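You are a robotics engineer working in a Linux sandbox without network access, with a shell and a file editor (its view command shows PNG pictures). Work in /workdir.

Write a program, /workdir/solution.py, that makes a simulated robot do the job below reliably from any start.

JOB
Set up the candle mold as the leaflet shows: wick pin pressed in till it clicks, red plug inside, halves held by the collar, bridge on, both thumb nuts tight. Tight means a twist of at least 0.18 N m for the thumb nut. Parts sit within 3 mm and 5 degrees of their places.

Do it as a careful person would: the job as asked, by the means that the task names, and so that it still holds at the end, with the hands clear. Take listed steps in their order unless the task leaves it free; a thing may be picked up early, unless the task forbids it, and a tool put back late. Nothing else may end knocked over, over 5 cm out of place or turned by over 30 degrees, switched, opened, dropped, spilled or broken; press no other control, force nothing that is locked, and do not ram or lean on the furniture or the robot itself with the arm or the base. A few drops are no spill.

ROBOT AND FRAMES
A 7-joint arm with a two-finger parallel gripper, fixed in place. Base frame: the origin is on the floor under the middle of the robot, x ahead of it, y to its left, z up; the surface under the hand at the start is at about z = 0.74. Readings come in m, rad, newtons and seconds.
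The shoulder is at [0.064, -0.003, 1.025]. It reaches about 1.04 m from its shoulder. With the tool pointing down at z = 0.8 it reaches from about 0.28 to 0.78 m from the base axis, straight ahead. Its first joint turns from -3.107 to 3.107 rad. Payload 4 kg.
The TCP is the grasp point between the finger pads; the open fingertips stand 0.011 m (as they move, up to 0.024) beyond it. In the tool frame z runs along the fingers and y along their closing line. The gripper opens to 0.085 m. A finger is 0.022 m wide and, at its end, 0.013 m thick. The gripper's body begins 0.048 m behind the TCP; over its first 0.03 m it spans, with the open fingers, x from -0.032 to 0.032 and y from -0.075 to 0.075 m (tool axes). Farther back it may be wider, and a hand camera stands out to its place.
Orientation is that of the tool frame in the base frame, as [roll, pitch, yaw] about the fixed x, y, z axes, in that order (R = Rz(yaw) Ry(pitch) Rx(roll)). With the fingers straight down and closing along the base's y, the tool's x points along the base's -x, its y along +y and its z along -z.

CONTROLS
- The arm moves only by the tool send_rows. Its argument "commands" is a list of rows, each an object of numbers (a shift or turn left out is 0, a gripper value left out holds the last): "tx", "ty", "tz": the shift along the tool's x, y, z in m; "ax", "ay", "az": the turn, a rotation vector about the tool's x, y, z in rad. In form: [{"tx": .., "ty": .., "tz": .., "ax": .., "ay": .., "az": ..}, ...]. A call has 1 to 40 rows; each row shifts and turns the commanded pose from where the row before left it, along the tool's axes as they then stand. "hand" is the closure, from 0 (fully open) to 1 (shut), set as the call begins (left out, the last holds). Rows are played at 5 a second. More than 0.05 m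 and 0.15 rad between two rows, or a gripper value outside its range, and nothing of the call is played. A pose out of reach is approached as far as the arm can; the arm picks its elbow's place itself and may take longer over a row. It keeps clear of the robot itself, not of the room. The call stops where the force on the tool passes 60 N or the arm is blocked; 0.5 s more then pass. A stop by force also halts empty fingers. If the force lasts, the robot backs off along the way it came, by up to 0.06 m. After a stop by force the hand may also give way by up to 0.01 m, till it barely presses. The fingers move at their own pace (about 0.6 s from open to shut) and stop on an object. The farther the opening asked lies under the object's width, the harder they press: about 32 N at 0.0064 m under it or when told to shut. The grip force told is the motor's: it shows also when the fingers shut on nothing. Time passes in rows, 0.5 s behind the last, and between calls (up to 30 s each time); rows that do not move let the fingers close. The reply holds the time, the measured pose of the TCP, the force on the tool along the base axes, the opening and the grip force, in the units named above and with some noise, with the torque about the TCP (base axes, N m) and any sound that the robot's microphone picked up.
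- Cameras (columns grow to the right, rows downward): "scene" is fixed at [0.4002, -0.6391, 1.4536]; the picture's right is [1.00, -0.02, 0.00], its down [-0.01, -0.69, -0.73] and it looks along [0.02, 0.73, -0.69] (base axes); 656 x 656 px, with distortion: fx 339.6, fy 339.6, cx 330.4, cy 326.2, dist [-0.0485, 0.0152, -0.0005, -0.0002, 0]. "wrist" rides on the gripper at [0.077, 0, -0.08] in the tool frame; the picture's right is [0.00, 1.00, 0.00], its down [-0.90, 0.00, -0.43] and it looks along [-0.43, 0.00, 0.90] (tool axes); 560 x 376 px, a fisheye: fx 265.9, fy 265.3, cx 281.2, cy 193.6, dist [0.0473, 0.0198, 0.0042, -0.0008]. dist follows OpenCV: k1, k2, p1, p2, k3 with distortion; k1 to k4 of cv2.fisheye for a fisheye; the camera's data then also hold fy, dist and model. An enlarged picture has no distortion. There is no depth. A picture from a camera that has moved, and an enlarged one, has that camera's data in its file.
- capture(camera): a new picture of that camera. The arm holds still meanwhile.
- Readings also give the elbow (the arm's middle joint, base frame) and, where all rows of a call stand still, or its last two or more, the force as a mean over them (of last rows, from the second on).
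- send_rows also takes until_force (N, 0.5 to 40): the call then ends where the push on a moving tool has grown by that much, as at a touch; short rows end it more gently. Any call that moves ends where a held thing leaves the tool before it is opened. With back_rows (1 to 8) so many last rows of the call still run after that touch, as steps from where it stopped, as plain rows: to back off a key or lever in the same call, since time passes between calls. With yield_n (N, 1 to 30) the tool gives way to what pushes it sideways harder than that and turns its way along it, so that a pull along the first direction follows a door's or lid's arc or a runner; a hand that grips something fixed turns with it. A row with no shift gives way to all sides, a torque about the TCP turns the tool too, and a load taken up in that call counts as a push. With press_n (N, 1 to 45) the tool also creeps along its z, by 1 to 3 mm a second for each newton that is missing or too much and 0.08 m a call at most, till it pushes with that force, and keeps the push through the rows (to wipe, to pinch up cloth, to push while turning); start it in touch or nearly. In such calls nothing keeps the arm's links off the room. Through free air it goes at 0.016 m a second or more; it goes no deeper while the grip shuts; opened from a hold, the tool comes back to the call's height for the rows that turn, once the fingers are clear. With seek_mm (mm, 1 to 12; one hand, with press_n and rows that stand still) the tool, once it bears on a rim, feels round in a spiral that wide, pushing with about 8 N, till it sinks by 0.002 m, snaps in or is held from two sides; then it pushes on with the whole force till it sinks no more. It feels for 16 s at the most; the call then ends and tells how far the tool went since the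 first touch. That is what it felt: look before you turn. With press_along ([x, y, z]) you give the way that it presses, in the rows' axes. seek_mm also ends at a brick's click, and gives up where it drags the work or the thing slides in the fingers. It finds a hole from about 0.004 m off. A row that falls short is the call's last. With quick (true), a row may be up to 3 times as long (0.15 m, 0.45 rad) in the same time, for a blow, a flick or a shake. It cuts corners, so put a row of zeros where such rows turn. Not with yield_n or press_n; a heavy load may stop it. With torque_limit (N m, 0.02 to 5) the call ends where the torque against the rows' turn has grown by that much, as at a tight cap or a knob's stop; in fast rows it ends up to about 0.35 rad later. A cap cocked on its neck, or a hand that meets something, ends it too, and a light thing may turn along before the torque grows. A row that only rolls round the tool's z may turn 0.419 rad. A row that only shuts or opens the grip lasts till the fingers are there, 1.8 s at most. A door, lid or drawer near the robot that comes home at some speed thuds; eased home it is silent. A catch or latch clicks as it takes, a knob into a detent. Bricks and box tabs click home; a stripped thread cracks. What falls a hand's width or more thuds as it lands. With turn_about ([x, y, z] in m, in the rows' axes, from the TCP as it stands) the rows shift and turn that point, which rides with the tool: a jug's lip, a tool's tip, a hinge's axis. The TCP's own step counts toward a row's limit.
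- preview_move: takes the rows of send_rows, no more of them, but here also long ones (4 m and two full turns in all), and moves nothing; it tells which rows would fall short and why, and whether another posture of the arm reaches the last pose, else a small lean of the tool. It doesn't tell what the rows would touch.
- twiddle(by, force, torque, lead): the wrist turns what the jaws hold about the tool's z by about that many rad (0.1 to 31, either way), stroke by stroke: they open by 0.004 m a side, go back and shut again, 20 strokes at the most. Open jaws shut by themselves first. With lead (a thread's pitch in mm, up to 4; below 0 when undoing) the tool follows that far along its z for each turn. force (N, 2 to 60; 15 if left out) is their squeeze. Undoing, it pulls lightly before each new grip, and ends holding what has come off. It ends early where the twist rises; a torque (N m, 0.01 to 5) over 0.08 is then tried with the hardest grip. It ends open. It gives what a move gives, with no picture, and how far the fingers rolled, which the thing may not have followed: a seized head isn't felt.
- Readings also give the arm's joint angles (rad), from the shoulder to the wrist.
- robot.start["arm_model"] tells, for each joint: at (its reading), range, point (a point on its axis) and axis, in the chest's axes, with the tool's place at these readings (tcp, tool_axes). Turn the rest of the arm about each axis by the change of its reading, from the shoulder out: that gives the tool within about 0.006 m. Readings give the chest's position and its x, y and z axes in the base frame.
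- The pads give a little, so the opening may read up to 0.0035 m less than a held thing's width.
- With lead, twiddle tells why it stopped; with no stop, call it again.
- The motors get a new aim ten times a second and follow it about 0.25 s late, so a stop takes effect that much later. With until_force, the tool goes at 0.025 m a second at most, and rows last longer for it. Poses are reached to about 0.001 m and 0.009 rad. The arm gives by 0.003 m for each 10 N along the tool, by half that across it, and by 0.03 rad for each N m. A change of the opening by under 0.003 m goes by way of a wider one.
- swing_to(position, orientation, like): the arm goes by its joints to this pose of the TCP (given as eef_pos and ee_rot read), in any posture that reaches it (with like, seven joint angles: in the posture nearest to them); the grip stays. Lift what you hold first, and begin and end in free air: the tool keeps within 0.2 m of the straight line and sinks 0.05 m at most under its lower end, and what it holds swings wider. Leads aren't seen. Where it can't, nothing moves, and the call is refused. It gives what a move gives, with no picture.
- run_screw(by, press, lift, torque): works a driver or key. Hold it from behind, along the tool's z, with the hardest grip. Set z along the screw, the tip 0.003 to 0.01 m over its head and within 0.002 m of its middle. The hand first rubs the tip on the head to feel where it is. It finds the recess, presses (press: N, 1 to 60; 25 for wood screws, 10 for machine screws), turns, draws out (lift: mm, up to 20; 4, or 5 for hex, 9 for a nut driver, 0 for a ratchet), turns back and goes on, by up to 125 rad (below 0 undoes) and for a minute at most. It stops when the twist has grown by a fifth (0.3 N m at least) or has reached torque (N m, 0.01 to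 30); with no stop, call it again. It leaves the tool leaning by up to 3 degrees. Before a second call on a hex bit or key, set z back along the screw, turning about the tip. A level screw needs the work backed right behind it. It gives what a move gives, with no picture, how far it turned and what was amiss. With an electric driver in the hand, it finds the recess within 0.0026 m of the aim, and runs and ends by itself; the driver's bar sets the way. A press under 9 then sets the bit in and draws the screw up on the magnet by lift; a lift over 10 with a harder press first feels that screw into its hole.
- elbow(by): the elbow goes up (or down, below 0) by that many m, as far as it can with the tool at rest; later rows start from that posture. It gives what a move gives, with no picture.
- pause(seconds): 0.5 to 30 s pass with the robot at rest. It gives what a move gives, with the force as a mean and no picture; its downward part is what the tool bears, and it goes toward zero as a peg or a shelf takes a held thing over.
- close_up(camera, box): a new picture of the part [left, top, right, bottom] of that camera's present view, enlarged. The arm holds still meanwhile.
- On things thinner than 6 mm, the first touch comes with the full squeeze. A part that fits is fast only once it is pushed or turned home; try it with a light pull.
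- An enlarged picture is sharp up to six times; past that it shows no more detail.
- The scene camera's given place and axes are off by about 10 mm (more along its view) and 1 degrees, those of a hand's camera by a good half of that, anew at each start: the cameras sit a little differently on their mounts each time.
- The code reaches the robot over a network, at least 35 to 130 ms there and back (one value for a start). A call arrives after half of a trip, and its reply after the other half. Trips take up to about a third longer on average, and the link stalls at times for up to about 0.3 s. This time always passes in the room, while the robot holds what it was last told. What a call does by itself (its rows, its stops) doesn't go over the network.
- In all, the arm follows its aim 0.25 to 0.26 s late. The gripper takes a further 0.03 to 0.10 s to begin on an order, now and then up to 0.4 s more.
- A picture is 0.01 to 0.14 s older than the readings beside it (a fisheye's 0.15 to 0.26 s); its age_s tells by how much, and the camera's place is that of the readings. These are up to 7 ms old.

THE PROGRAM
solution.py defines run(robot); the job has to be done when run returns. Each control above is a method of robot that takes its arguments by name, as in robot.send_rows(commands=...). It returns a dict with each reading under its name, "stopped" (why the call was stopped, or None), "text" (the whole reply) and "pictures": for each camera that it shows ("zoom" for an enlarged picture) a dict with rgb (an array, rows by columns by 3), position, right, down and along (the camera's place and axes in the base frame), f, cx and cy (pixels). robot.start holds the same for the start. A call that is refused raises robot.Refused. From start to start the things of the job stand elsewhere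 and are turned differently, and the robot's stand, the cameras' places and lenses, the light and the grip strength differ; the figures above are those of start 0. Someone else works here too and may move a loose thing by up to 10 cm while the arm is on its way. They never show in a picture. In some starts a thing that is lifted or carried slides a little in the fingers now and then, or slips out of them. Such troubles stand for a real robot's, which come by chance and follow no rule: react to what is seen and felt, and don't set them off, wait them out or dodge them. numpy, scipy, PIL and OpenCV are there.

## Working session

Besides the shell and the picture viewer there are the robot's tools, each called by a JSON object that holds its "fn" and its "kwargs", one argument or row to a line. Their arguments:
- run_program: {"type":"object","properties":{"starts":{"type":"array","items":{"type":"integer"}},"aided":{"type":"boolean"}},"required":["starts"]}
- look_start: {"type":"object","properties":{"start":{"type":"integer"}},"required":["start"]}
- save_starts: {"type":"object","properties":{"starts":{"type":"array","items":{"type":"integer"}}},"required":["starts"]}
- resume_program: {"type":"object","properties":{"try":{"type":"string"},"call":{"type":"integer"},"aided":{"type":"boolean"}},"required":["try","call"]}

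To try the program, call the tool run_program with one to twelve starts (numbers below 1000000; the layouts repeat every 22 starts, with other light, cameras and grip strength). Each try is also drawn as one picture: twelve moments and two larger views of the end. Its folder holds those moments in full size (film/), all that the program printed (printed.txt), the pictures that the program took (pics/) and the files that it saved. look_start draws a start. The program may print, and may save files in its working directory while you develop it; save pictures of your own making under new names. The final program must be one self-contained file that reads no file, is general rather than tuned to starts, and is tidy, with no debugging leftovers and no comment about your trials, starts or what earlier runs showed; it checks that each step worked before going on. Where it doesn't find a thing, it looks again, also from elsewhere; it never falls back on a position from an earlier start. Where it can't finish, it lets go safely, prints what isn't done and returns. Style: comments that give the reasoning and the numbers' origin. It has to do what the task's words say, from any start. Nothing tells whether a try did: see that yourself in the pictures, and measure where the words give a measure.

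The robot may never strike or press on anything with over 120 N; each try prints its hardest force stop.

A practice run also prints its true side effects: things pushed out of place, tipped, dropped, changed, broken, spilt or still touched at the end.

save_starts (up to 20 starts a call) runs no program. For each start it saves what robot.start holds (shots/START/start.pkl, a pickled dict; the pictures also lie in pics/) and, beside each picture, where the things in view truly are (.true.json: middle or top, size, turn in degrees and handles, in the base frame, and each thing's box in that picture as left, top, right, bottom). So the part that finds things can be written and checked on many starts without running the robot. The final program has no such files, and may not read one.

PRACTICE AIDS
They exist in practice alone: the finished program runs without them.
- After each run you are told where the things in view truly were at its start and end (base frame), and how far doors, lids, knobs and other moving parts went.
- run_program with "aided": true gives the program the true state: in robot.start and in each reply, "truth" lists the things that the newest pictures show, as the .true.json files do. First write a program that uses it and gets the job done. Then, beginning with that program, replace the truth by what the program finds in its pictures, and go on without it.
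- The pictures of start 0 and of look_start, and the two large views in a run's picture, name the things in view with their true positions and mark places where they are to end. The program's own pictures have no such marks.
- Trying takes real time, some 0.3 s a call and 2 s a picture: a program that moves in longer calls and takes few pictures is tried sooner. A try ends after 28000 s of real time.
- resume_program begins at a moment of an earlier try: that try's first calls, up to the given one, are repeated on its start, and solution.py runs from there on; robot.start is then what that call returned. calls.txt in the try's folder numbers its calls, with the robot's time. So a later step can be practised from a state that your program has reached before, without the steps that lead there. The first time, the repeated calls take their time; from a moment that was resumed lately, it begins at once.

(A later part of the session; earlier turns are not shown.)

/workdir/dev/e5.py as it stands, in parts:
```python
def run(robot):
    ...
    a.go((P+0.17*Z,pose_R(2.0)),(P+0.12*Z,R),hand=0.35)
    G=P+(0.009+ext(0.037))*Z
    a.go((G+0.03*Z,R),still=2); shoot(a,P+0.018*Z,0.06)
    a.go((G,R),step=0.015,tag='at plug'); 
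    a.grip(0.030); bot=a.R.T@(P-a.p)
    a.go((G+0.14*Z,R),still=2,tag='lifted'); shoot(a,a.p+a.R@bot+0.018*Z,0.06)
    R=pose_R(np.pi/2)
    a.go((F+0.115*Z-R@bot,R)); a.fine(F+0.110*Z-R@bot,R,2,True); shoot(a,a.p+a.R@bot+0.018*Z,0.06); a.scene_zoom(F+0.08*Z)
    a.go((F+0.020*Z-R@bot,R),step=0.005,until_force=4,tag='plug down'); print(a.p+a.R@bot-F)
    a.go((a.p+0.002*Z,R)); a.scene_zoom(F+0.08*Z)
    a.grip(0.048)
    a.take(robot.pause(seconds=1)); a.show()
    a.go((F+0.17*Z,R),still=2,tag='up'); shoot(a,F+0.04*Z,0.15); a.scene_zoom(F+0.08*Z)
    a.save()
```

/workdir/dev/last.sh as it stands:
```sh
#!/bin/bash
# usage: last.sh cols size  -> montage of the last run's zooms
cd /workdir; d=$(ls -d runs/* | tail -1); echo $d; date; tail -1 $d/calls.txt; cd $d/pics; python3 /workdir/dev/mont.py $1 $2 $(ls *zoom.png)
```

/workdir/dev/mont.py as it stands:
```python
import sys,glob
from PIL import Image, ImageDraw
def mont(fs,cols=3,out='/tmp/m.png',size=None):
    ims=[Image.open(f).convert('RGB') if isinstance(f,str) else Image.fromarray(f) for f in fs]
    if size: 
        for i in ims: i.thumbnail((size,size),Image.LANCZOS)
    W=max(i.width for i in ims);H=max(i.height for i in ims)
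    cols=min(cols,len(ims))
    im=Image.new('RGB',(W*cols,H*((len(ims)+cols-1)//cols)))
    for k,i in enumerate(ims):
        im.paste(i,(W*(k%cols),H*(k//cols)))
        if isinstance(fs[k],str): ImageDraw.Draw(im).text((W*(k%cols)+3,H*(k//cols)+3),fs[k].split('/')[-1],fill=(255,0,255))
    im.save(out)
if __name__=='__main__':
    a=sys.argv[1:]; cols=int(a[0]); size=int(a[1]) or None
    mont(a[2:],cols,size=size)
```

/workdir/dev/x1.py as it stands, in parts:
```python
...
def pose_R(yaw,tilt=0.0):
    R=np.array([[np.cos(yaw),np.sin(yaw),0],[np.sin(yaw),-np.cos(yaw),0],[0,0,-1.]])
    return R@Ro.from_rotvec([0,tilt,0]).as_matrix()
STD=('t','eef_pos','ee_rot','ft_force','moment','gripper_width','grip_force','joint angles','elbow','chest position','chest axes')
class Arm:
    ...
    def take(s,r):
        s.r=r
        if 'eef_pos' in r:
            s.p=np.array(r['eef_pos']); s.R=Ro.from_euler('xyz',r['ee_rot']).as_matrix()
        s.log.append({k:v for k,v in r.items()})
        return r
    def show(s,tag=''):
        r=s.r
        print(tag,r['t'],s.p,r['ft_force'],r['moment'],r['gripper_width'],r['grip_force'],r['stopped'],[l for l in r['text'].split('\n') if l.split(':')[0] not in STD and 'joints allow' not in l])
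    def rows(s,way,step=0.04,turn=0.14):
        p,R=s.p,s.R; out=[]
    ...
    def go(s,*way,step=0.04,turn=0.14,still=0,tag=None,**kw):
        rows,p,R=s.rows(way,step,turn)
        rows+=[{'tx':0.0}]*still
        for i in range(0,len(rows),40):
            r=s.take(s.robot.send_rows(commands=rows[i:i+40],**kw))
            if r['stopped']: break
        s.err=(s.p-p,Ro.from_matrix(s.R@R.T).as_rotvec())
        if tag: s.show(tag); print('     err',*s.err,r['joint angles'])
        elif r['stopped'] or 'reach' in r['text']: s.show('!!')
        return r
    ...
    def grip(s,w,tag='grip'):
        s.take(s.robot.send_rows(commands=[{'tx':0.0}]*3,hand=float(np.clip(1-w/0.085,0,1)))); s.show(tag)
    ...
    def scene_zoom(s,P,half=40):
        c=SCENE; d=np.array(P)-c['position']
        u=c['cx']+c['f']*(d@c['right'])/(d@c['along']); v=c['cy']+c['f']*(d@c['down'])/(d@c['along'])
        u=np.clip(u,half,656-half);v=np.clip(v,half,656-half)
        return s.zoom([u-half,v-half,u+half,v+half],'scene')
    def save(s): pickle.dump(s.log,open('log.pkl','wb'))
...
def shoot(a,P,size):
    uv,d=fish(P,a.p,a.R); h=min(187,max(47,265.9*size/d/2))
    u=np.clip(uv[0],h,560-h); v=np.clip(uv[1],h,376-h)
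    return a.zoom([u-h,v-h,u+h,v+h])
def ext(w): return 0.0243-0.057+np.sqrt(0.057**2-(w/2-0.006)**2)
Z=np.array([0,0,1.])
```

{"fn": "resume_program", "kwargs": {
  "try": "009_start2",
  "call": 40
}}

```text
start 2: the program ran to its end; ended at 74 s after 23 calls; force stops 0; side effects: none; picture: runs/010_start2/film.png
truly, at the start (base frame, m): mold plug middle [0.519, 0.32, 0.749], turned 5.0 degrees; mold half middle [0.767, 0.276, 0.78], turned 7.0 degrees; mold half middle [0.496, 0.427, 0.78], turned 174.0 degrees; mold collar middle [0.521, 0.144, 0.749], turned -87.0 degrees; wick bridge middle [0.74, 0.087, 0.746], turned 160.0 degrees; wick pin middle [0.709, 0.456, 0.804], turned 180.0 degrees; thumb nut middle [0.54, 0.003, 0.748], turned -38.0 degrees; thumb nut middle [0.62, -0.027, 0.748], turned -89.0 degrees; mold foot middle [0.64, 0.22, 0.799], turned -90.0 degrees
truly, at the end (base frame, m): mold plug middle [0.519, 0.32, 0.749], turned 5.0 degrees; mold half middle [0.767, 0.276, 0.78], turned 7.0 degrees; mold half middle [0.496, 0.427, 0.78], turned 174.0 degrees; mold collar middle [0.521, 0.144, 0.749], turned -87.0 degrees; wick bridge middle [0.74, 0.087, 0.746], turned 160.0 degrees; wick pin middle [0.642, 0.22, 0.803], turned 169.0 degrees; thumb nut middle [0.54, 0.003, 0.748], turned -38.0 degrees; thumb nut middle [0.62, -0.027, 0.748], turned -89.0 degrees; mold foot middle [0.64, 0.22, 0.799], turned -90.0 degrees; leaflet middle [0.943, 0.289, 0.873], turned -93.0 degrees; clay bowl bead middle [0.67, -0.185, 0.751], turned -70.0 degrees; clay wheel bead middle [0.58, -0.185, 0.748], turned -70.0 degrees
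start 43.6 [0.6357 0.221  0.8477] [-1.3, -0.1, 7.3] [-0.03, 0.07, -0.02] 0.0054 25.1 None ['mean force: [-1.09, -0.05, 7.19]']
push 44.8 [0.6357 0.2208 0.8477] [-2.1, 0.4, 9.5] [0.0, 0.11, 0.0] 0.0054 25.1 None ['mean force: [-1.51, 0.2, 10.21]']
push 45.9 [0.6362 0.2208 0.8476] [-1.5, -0.1, 13.5] [-0.05, 0.14, -0.01] 0.0054 25.0 None ['mean force: [-1.85, 0.04, 12.54]']
push 47.1 [0.6372 0.2206 0.8473] [-1.0, -1.0, 14.6] [-0.09, 0.1, -0.02] 0.0054 25.0 None ['mean force: [-1.49, -0.56, 14.98]']
push 48.3 [0.6376 0.2207 0.8472] [-1.5, -1.1, 15.9] [-0.12, 0.1, -0.02] 0.0054 24.7 None ['mean force: [-1.8, -1.11, 16.32]']
relax 50.1 [0.6378 0.2208 0.8475] [1.4, -0.4, 9.2] [-0.05, -0.13, 0.03] 0.0054 24.7 None ['mean force: [0.88, -0.59, 9.74]']
     err [ 0.0002  0.0001 -0.0042] [-0.0013 -0.0018 -0.0024] [0.49, 0.726, -0.031, 1.6, 0.649, 0.548, 1.916]
pull 51.7 [0.6377 0.2206 0.8475] [1.4, -1.1, 8.5] [-0.04, -0.21, -0.02] 0.0054 25.5 None ['mean force: [1.59, 0.09, 7.58]']
     err [-0.0001 -0.0002 -0.002 ] [-0.0013 -0.0018 -0.0024] [0.49, 0.726, -0.033, 1.602, 0.649, 0.548, 1.918]
relax 53.3 [0.6376 0.2206 0.8475] [0.6, -0.9, 9.6] [-0.02, -0.15, 0.02] 0.0054 25.2 None ['mean force: [0.96, -0.07, 10.33]']
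     err [-0.0001  0.      0.002 ] [-0.0013 -0.0018 -0.0024] [0.49, 0.726, -0.033, 1.602, 0.649, 0.548, 1.916]
grip 55.1 [0.637  0.2186 0.8465] [-1.1, -3.1, -0.4] [0.0, -0.04, 0.03] 0.0248 0.0 None ['mean force: [-0.44, -1.98, 0.11]']
up 56.0 [0.6363 0.2209 0.9012] [0.5, -0.5, -0.9] [0.01, -0.03, -0.01] 0.0249 0.0 None []
     err [-0.0007  0.0023 -0.0053] [0.0046 0.0093 0.0053] [0.438, 0.648, -0.115, 1.543, 0.593, 0.686, 2.014]
grip 62.2 [0.6379 0.2194 0.8711] [0.9, 0.0, -0.1] [-0.01, -0.06, 0.01] 0.0051 25.8 None ['mean force: [0.44, -0.16, 0.16]']
grip 63.4 [0.6379 0.2194 0.8711] [0.5, -0.3, 0.0] [-0.04, -0.05, 0.0] 0.0051 25.5 None ['mean force: [0.48, -0.3, -0.14]']
grip 64.8 [0.6379 0.2194 0.8711] [0.4, -0.4, 0.1] [0.03, -0.02, 0.0] 0.0302 0.1 None ['mean force: [-0.18, 0.05, 0.05]']
grip 69.2 [0.643  0.2205 0.8698] [-1.0, -0.2, -0.2] [0.03, 0.05, 0.01] 0.0052 25.8 None ['mean force: [-0.52, -0.13, 0.2]']
grip 70.3 [0.643  0.2205 0.8698] [-0.6, 0.5, 0.6] [-0.01, 0.09, 0.01] 0.0052 25.2 None ['mean force: [-0.69, 0.19, -0.05]']
grip 71.9 [0.643  0.2205 0.8699] [-0.2, 0.0, -0.8] [0.02, -0.03, -0.01] 0.0301 0.2 None ['mean force: [0.02, -0.25, 0.08]']
```

```bash
/workdir/dev/last.sh 4 480; head -c 900 /workdir/runs/010_start2/printed.txt
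```

```text
runs/010_start2
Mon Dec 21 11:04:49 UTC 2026
63 73.5 s close_up
start 43.6 [0.6357 0.221  0.8477] [-1.3, -0.1, 7.3] [-0.03, 0.07, -0.02] 0.0054 25.1 None ['mean force: [-1.09, -0.05, 7.19]']
push 44.8 [0.6357 0.2208 0.8477] [-2.1, 0.4, 9.5] [0.0, 0.11, 0.0] 0.0054 25.1 None ['mean force: [-1.51, 0.2, 10.21]']
push 45.9 [0.6362 0.2208 0.8476] [-1.5, -0.1, 13.5] [-0.05, 0.14, -0.01] 0.0054 25.0 None ['mean force: [-1.85, 0.04, 12.54]']
push 47.1 [0.6372 0.2206 0.8473] [-1.0, -1.0, 14.6] [-0.09, 0.1, -0.02] 0.0054 25.0 None ['mean force: [-1.49, -0.56, 14.98]']
push 48.3 [0.6376 0.2207 0.8472] [-1.5, -1.1, 15.9] [-0.12, 0.1, -0.02] 0.0054 24.7 None ['mean force: [-1.8, -1.11, 16.32]']
relax 50.1 [0.6378 0.2208 0.8475] [1.4, -0.4, 9.2] [-0.05, -0.13, 0.03] 0.0054 24.7 None ['mean force: [0.88, -0.59, 9.74]']
     err [ 0.0002  0.0001 -0.0042] [-0.0013 -0.0018 -0.0024] [0.49, 0.726, -0.031, 1.6, 0.649, 0.548, 1.916]
pull 51.7 [0.6377 0.2206 0.8475] [1.4, 
```

View /tmp/m.png

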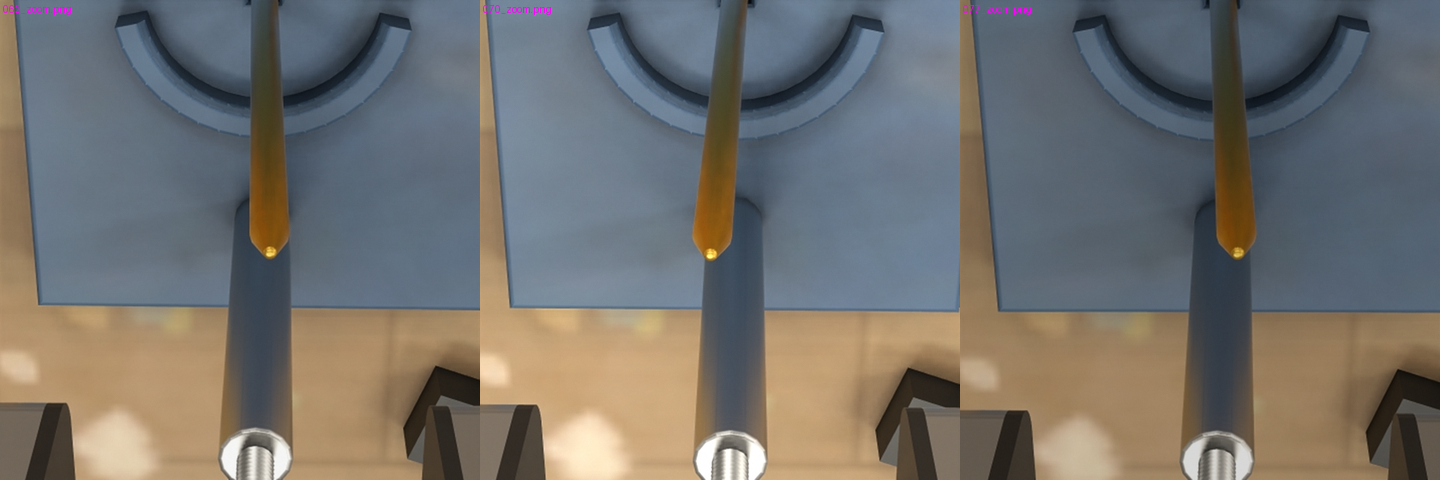

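```bash
cd /workdir/dev; python3 - <<'E'
s=open('x1.py').read()
s=s.replace("def ext(w): return 0.0243-0.057+np.sqrt(0.057**2-(w/2-0.006)**2)","def ext(w): return -0.033+np.sqrt(0.0575**2-(w/2-0.0057)**2)")
s=s.replace("""        print(tag,r['t'],s.p,r['ft_force'],r['moment'],r['gripper_width'],r['grip_force'],r['stopped'],[l for l in r['text'].split('\\n') if l.split(':')[0] not in STD and 'joints allow' not in l])""",
"""        print(tag,r['t'],s.p,r['ft_force'],r['moment'],r['gripper_width'],r['grip_force'],[l[:200] for l in r['text'].replace('the force on the tool changed by as much as was asked; the commanded pose now lies on the row\\'s line, as far along as the tool got','touch').split('\\n') if l.split(':')[0] not in STD and 'joints allow' not in l])""")
s=s.replace("if tag: s.show(tag); print('     err',*s.err,r['joint angles'])","if tag: s.show(tag)")
s+='''
def put(a,ptT,target,R,n=3):
    a.go((target-R@ptT,R),still=1)
    for i in range(n):
        e=a.p+a.R@ptT-target
        if np.hypot(*e[:2])<0.00055: break
        a.go((a.p-e*0.8,a.R),still=1)
    print('   put',((a.p+a.R@ptT-target)*1e3).round(1))
def down(a,ptT,z,F,force=4,tag='down',step=0.003):
    d=(a.p+a.R@ptT)[2]-z
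    a.go((a.p-d*Z,a.R),step=step,until_force=force,tag=tag); print('   at',((a.p+a.R@ptT-F)*1e3).round(1))
'''
open('x1.py','w').write(s)
E
cat > e7.py <<'E'
def run(robot):
    a=Arm(robot); a.show('start')
    F=np.array([0.6401,0.2197,0.756])
    for yaw in (np.pi/2,0.1):
        R=pose_R(yaw); a.go((F+0.15*Z,R),hand=0.8); put(a,np.zeros(3),F+0.115*Z,R); a.grip(0); a.grip(0.016); a.go((F+0.15*Z,R))
    # plug
    P=np.array([0.5194,0.3196,0.74]); R=pose_R(0.8)
    a.go((P+0.17*Z,R),hand=0.35)
    G=P+(0.007+ext(0.037))*Z
    a.go((G+0.01*Z,R)); put(a,np.zeros(3),G,R)
    a.grip(0.0); bot=np.array([(a.R.T@(P-a.p))[0],0,(a.R.T@(P-a.p))[2]])
    a.go((G+0.14*Z,R),tag='lifted')
    R=pose_R(np.pi/2)
    a.go((F+0.115*Z-R@bot,R)); put(a,bot,F+0.108*Z,R)
    down(a,bot,0.756,F,3,'plug down')
    a.go((a.p+0.003*Z,a.R)); a.scene_zoom(F+0.06*Z)
    a.grip(0.045)
    a.take(robot.pause(seconds=1)); a.show()
    a.go((F+0.17*Z,R),still=2,tag='up'); shoot(a,F+0.04*Z,0.12)
    # halves
    for C,ang,tilt,side in ((np.array([0.50735,0.4258,0.74]),3.0387,0,1),(np.array([0.7557,0.2744,0.74]),np.radians(7),0.25,-1)):
        d=np.array([np.cos(ang),np.sin(ang),0])
        yaw=ang-np.pi if tilt==0 else ang
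        R=pose_R(yaw,tilt)
        padT=np.array([0,0,ext(0.046)-0.010])
        G=C+(0.0115+0.010*np.sin(tilt))*d+0.066*Z
        a.go((G+0.10*Z-R@padT,R),hand=0.22); a.go((G+0.03*Z-R@padT,R),still=2); shoot(a,C+0.06*Z,0.09)
        put(a,padT,G,R); a.grip(0.0); shoot(a,C+0.06*Z,0.09)
        bot=a.R.T@(C-a.p); bot[1]=0; Rh=a.R
        a.go((a.p+0.045*Z,a.R),still=2,tag='lifted'); shoot(a,C+0.105*Z,0.09)
        turn=(side*np.pi/2-ang+np.pi)%(2*np.pi)-np.pi
        R=Ro.from_rotvec(turn*Z).as_matrix()@Rh
        S=F+[-0.09,side*0.012,0.028]
        if tilt: 
            a.go((a.p+[-0.02,0,0.085],a.R)); a.go((S+0.085*Z-R@bot,R),step=0.025)
        a.go((S-R@bot,R),step=0.025,tag='stage')
        a.go((F+[0,side*0.012,0.028]-R@bot,R),step=0.015,tag='in')
        put(a,bot,F+[0,side*0.0005,0.022],R); shoot(a,F+0.06*Z,0.11); a.scene_zoom(F+0.06*Z)
        down(a,bot,0.752,F,5,'half down',0.002)
        a.grip(0.054); a.go((a.p+0.07*Z,a.R),still=2,tag='up'); shoot(a,F+0.06*Z,0.11); a.scene_zoom(F+0.06*Z)
    a.save()
E
cat x1.py e7.py > ../solution.py
```

```text
(no output)
```

{"fn": "resume_program", "kwargs": {
  "try": "010_start2",
  "call": 63
}}

```text
start 2: the program ran to its end; ended at 162 s after 72 calls; force stops 0; side effects: none; picture: runs/011_start2/film.png
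truly, at the start (base frame, m): mold plug middle [0.519, 0.32, 0.749], turned 5.0 degrees; mold half middle [0.767, 0.276, 0.78], turned 7.0 degrees; mold half middle [0.496, 0.427, 0.78], turned 174.0 degrees; mold collar middle [0.521, 0.144, 0.749], turned -87.0 degrees; wick bridge middle [0.74, 0.087, 0.746], turned 160.0 degrees; wick pin middle [0.709, 0.456, 0.804], turned 180.0 degrees; thumb nut middle [0.54, 0.003, 0.748], turned -38.0 degrees; thumb nut middle [0.62, -0.027, 0.748], turned -89.0 degrees; mold foot middle [0.64, 0.22, 0.799], turned -90.0 degrees
truly, at the end (base frame, m): mold plug middle [0.64, 0.22, 0.765], turned 50.0 degrees; mold half middle [0.641, 0.208, 0.796], turned -89.0 degrees; mold half middle [0.64, 0.232, 0.796], turned 91.0 degrees; mold collar middle [0.521, 0.144, 0.749], turned -87.0 degrees; wick bridge middle [0.74, 0.087, 0.746], turned 160.0 degrees; wick pin middle [0.64, 0.22, 0.803], turned 168.0 degrees; thumb nut middle [0.54, 0.003, 0.748], turned -38.0 degrees; thumb nut middle [0.62, -0.027, 0.748], turned -89.0 degrees; mold foot middle [0.64, 0.22, 0.799], turned -90.0 degrees; leaflet middle [0.943, 0.289, 0.873], turned -93.0 degrees; clay bowl bead middle [0.67, -0.185, 0.751], turned -70.0 degrees; clay wheel bead middle [0.58, -0.185, 0.748], turned -70.0 degrees
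1] [-0.1, -0.5, -0.2] [0.01, 0.0, -0.03] 0.0158 0.1 ['mean force: [0.03, -0.12, -0.01]']
   put [ 0.1 -0.4 -0.4]
grip 94.8 [0.5195 0.3192 0.7697] [1.0, -0.5, 0.0] [0.03, 0.02, 0.01] 0.0369 27.6 ['mean force: [-0.01, 0.13, 0.21]']
lifted 96.1 [0.5179 0.32   0.9101] [0.2, -0.6, 0.0] [-0.02, 0.01, -0.01] 0.0369 27.6 []
   put [-0.  -0.  -0.6]
plug down 105.3 [0.6405 0.2198 0.8118] [-0.3, -0.1, -0.2] [0.02, -0.01, 0.0] 0.0369 28.0 ['stopped in row 29: touch']
   at [ 0.3  0.5 26.1]
grip 107.5 [0.6397 0.2201 0.8148] [-0.2, -0.2, 0.7] [-0.01, 0.0, -0.02] 0.0449 0.1 ['mean force: [0.16, -0.25, 0.13]']
 109.1 [0.6397 0.2201 0.8148] [-0.7, -0.6, 0.2] [0.03, 0.0, 0.01] 0.0449 0.0 ['mean force: [0.19, -0.13, 0.02]']
up 110.6 [0.6397 0.2201 0.925 ] [-0.5, 1.1, -0.1] [0.02, 0.01, -0.01] 0.0449 0.1 ['mean force: [-0.15, -0.16, 0.79]']
   put [-0.  -0.2 -0.1]
grip 120.5 [0.496  0.4268 0.8179] [-0.3, -0.3, 0.2] [0.01, 0.02, 0.0] 0.0459 27.4 ['mean force: [0.02, 0.0, 0.17]']
lifted 121.9 [0.4962 0.4264 0.8629] [-0.2, -0.6, 0.0] [0.04, -0.02, -0.02] 0.0459 28.4 ['mean force: [-0.12, -0.12, -0.15]']
stage 124.7 [0.55   0.2437 0.8615] [-0.9, 0.5, 0.0] [0.04, 0.02, 0.0] 0.0459 27.4 []
in 126.8 [0.6405 0.2431 0.8615] [-0.3, 0.0, -1.4] [-0.04, 0.0, 0.0] 0.0459 27.8 []
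   put [ 0.2  0.3 -0.4]
half down 132.4 [0.6404 0.2318 0.8339] [-0.7, 0.3, 0.4] [0.02, -0.01, -0.01] 0.0459 27.8 ['stopped in row 13: touch']
   at [0.  0.6 0. ]
grip 133.8 [0.6404 0.2318 0.8339] [-0.6, -0.2, -0.7] [-0.04, 0.01, 0.02] 0.0539 0.0 ['mean force: [0.06, 0.03, -0.24]']
up 135.1 [0.6402 0.2317 0.9043] [-0.2, 0.0, -0.2] [0.02, 0.03, 0.01] 0.0539 0.0 ['mean force: [-0.05, 0.03, 0.73]']
   put [-0.1 -0.2 -0.1]
grip 143.5 [0.7665 0.2755 0.8178] [0.4, -0.2, -0.1] [0.0, -0.01, 0.04] 0.0456 28.1 ['mean force: [-0.03, 0.23, 0.04]']
lifted 145.0 [0.7664 0.2748 0.862 ] [-0.2, -0.8, -0.3] [-0.03, -0.03, 0.01] 0.0456 28.2 ['mean force: [-0.37, 0.1, -0.3]']
stage 150.7 [0.5504 0.1965 0.8615] [0.1, -0.1, -0.4] [0.03, 0.03, -0.03] 0.0456 27.5 []
in 152.6 [0.6397 0.1964 0.8612] [-0.5, -0.3, -0.7] [0.02, 0.0, 0.02] 0.0456 28.0 []
   put [ 0.5  0.2 -1. ]
half down 159.1 [0.6403 0.208  0.8336] [-0.6, -1.1, -0.2] [0.0, 0.04, 0.04] 0.0456 27.9 ['stopped in row 13: touch']
   at [ 0.5 -0.8 -0.2]
grip 160.4 [0.6403 0.2081 0.8337] [-0.1, -0.6, -0.2] [-0.01, 0.0, 0.0] 0.0539 0.0 ['mean force: [0.02, -0.07, 0.12]']
up 161.8 [0.6405 0.2072 0.904 ] [-0.8, -0.2, 0.2] [0.04, 0.0, 0.04] 0.0539 0.0 ['mean force: [-0.21, -0.05, 0.41]']
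```

```bash
/workdir/dev/last.sh 6 320; head -c 1500 /workdir/runs/011_start2/printed.txt
```

```text
runs/011_start2
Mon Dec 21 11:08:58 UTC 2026
135 162.0 s close_up
start 73.2 [0.6397 0.2189 0.9269] [-0.5, -0.1, -0.6] [0.02, 0.0, 0.0] 0.0341 0.2 ['5.80 times; it has an f, cx and cy of its own']
   put [ 0.4 -0.2 -0.9]
grip 77.0 [0.6406 0.2199 0.8704] [-0.1, -0.1, -0.1] [0.02, 0.0, -0.02] 0.0051 25.5 ['mean force: [-0.03, 0.03, -0.11]']
grip 78.4 [0.6406 0.2199 0.8704] [0.3, -0.1, -0.1] [0.0, 0.01, 0.0] 0.0159 0.0 ['mean force: [-0.09, -0.23, 0.01]']
   put [ 0.6 -0.6  0.2]
grip 87.2 [0.6406 0.2191 0.8711] [-0.5, 0.9, 0.9] [-0.04, -0.03, -0.01] 0.0052 25.0 ['mean force: [0.03, 0.36, 0.07]']
grip 88.6 [0.6406 0.2191 0.8711] [-0.1, -0.5, -0.2] [0.01, 0.0, -0.03] 0.0158 0.1 ['mean force: [0.03, -0.12, -0.01]']
   put [ 0.1 -0.4 -0.4]
grip 94.8 [0.5195 0.3192 0.7697] [1.0, -0.5, 0.0] [0.03, 0.02, 0.01] 0.0369 27.6 ['mean force: [-0.01, 0.13, 0.21]']
lifted 96.1 [0.5179 0.32   0.9101] [0.2, -0.6, 0.0] [-0.02, 0.01, -0.01] 0.0369 27.6 []
   put [-0.  -0.  -0.6]
plug down 105.3 [0.6405 0.2198 0.8118] [-0.3, -0.1, -0.2] [0.02, -0.01, 0.0] 0.0369 28.0 ['stopped in row 29: touch']
   at [ 0.3  0.5 26.1]
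grip 107.5 [0.6397 0.2201 0.8148] [-0.2, -0.2, 0.7] [-0.01, 0.0, -0.02] 0.0449 0.1 ['mean force: [0.16, -0.25, 0.13]']
 109.1 [0.6397 0.2201 0.8148] [-0.7, -0.6, 0.2] [0.03, 0.0, 0.01] 0.0449 0.0 ['mean force: [0.19, -0.13, 0.02]']
up 110.6 [0.6397 0.2201 0.925 ] [-0.5, 1.1, -0.1] [0.02, 0.01, -0.01] 0.0449 0.1 ['mean force: [-0.15, -0.16, 0.79]']
   put [-0.  -0.2 -0.1]
grip 120.5 [0.496  0.4268 0.8179] [-0.3, -0.3, 0.2] [0.01, 0.02, 0.0] 0.0459 27
```

View /tmp/m.png

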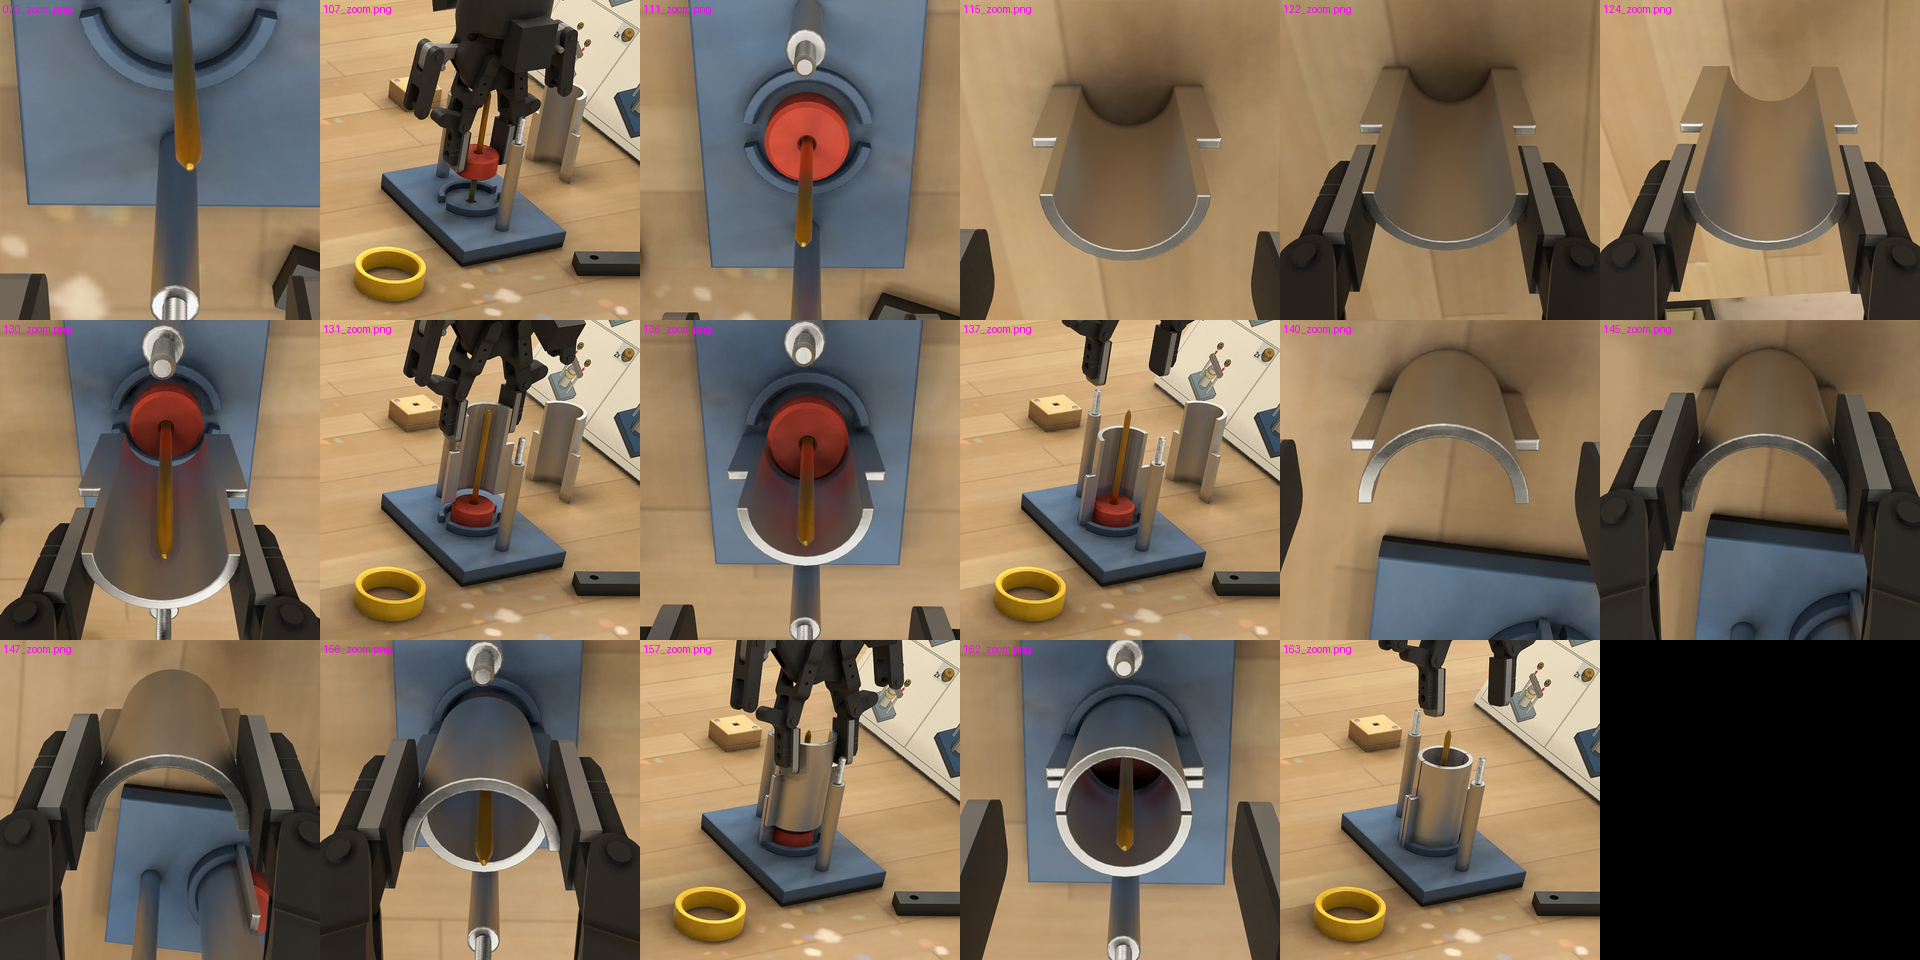

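```bash
cd /workdir; ls; ls dev runs; cat dev/x1.py
```

```text
dev
pics
runs
shots
solution.py
start0
dev:
an1.py
an2.py
ba1.py
ba2.py
e1.py
e2.py
e3.py
e4.py
e5.py
e6.py
e7.py
last.sh
meas.py
mont.py
vis0.py
x0.py
x005_cam.pkl
x005_eef.pkl
x1.py

runs:
003_start4
004_start2
005_start2
006_start2
007_start2
008_start2
009_start2
010_start2
011_start2
import numpy as np, pickle, os, time
from scipy.spatial.transform import Rotation as Ro
np.set_printoptions(precision=4,suppress=True,linewidth=200)
def pose_R(yaw,tilt=0.0):
    R=np.array([[np.cos(yaw),np.sin(yaw),0],[np.sin(yaw),-np.cos(yaw),0],[0,0,-1.]])
    return R@Ro.from_rotvec([0,tilt,0]).as_matrix()
STD=('t','eef_pos','ee_rot','ft_force','moment','gripper_width','grip_force','joint angles','elbow','chest position','chest axes')
class Arm:
    def __init__(s,robot):
        s.robot=robot; s.log=[]; s.take(robot.start)
        if 'eef_pos' not in robot.start: s.take(robot.pause(seconds=0.5))
    def take(s,r):
        s.r=r
        if 'eef_pos' in r:
            s.p=np.array(r['eef_pos']); s.R=Ro.from_euler('xyz',r['ee_rot']).as_matrix()
        s.log.append({k:v for k,v in r.items()})
        return r
    def show(s,tag=''):
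        r=s.r
        print(tag,r['t'],s.p,r['ft_force'],r['moment'],r['gripper_width'],r['grip_force'],[l[:200] for l in r['text'].replace('the force on the tool changed by as much as was asked; the commanded pose now lies on the row\'s line, as far along as the tool got','touch').split('\n') if l.split(':')[0] not in STD and 'joints allow' not in l])
    def rows(s,way,step=0.04,turn=0.14):
        p,R=s.p,s.R; out=[]
        for p1,R1 in way:
            p1=np.array(p1,float)
            w=Ro.from_matrix(R.T@R1).as_rotvec()
            n=max(1,int(np.ceil(max(np.linalg.norm(p1-p)/step,np.linalg.norm(w)/turn))))
            d=(p1-p)/n
            for i in range(n):
                t=R.T@d
                out.append(dict(zip(('tx','ty','tz','ax','ay','az'),map(float,[*t,*(w/n)]))))
                R=R@Ro.from_rotvec(w/n).as_matrix()
            p,R=p1,R1
        return out,p,R
    def go(s,*way,step=0.04,turn=0.14,still=0,tag=None,**kw):
        rows,p,R=s.rows(way,step,turn)
        rows+=[{'tx':0.0}]*still
        for i in range(0,len(rows),40):
            r=s.take(s.robot.send_rows(commands=rows[i:i+40],**kw))
            if r['stopped']: break
        s.err=(s.p-p,Ro.from_matrix(s.R@R.T).as_rotvec())
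        if tag: s.show(tag)
        elif r['stopped'] or 'reach' in r['text']: s.show('!!')
        return r
    def fine(s,p,R,n=3,verbose=False):
        for i in range(n):
            s.go((p,R),still=1)
            if verbose: print('   fine',s.err[0]*1000,s.err[1]*1000)
            if np.abs(s.err[0]).max()<0.00015 and np.abs(s.err[1]).max()<0.002: break
    def grip(s,w,tag='grip'):
        s.take(s.robot.send_rows(commands=[{'tx':0.0}]*3,hand=float(np.clip(1-w/0.085,0,1)))); s.show(tag)
    def zoom(s,box,cam='wrist'):
        return s.take(s.robot.close_up(camera=cam,box=[int(b) for b in box]))
    def cap(s,cam='wrist'):
        return s.take(s.robot.capture(camera=cam))
    def scene_zoom(s,P,half=40):
        c=SCENE; d=np.array(P)-c['position']
        u=c['cx']+c['f']*(d@c['right'])/(d@c['along']); v=c['cy']+c['f']*(d@c['down'])/(d@c['along'])
        u=np.clip(u,half,656-half);v=np.clip(v,half,656-half)
        return s.zoom([u-half,v-half,u+half,v+half],'scene')
    def save(s): pickle.dump(s.log,open('log.pkl','wb'))
SCENE=pickle.load(open('/workdir/shots/2/start.pkl','rb'))['pictures']['scene']
MOUNT_P=np.array([0.077,0,-0.0794]); MOUNT_R=Ro.from_euler('xyz',[-0.445,0,np.pi/2]).as_matrix()
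MOUNT_P=MOUNT_P+MOUNT_R@[0.0024,-0.0072,-0.0017]
def fish(P,p,R):
    c=(R@MOUNT_R).T@(np.array(P)-p-R@MOUNT_P)
    th=np.arctan2(np.hypot(c[0],c[1]),c[2]); k=[0.0473,0.0198,0.0042,-0.0008]
    d=th*(1+k[0]*th**2+k[1]*th**4+k[2]*th**6+k[3]*th**8); r=np.hypot(c[0],c[1])+1e-12
    return np.array([281.2+265.9*d*c[0]/r,193.6+265.3*d*c[1]/r]),np.linalg.norm(c)
def view_pose(P,dist,yaw,tilt=0.0,up=0.1):
    R=pose_R(yaw,tilt); ray=R@MOUNT_R@np.array([0,-np.sin(up),np.cos(up)])
    return np.array(P)-dist*ray-R@MOUNT_P,R
def shoot(a,P,size):
    uv,d=fish(P,a.p,a.R); h=min(187,max(47,265.9*size/d/2))
    u=np.clip(uv[0],h,560-h); v=np.clip(uv[1],h,376-h)
    return a.zoom([u-h,v-h,u+h,v+h])
def ext(w): return -0.033+np.sqrt(0.0575**2-(w/2-0.0057)**2)
Z=np.array([0,0,1.])

def put(a,ptT,target,R,n=3):
    a.go((target-R@ptT,R),still=1)
    for i in range(n):
        e=a.p+a.R@ptT-target
        if np.hypot(*e[:2])<0.00055: break
        a.go((a.p-e*0.8,a.R),still=1)
    print('   put',((a.p+a.R@ptT-target)*1e3).round(1))
def down(a,ptT,z,F,force=4,tag='down',step=0.003):
    d=(a.p+a.R@ptT)[2]-z
    a.go((a.p-d*Z,a.R),step=step,until_force=force,tag=tag); print('   at',((a.p+a.R@ptT-F)*1e3).round(1))
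```

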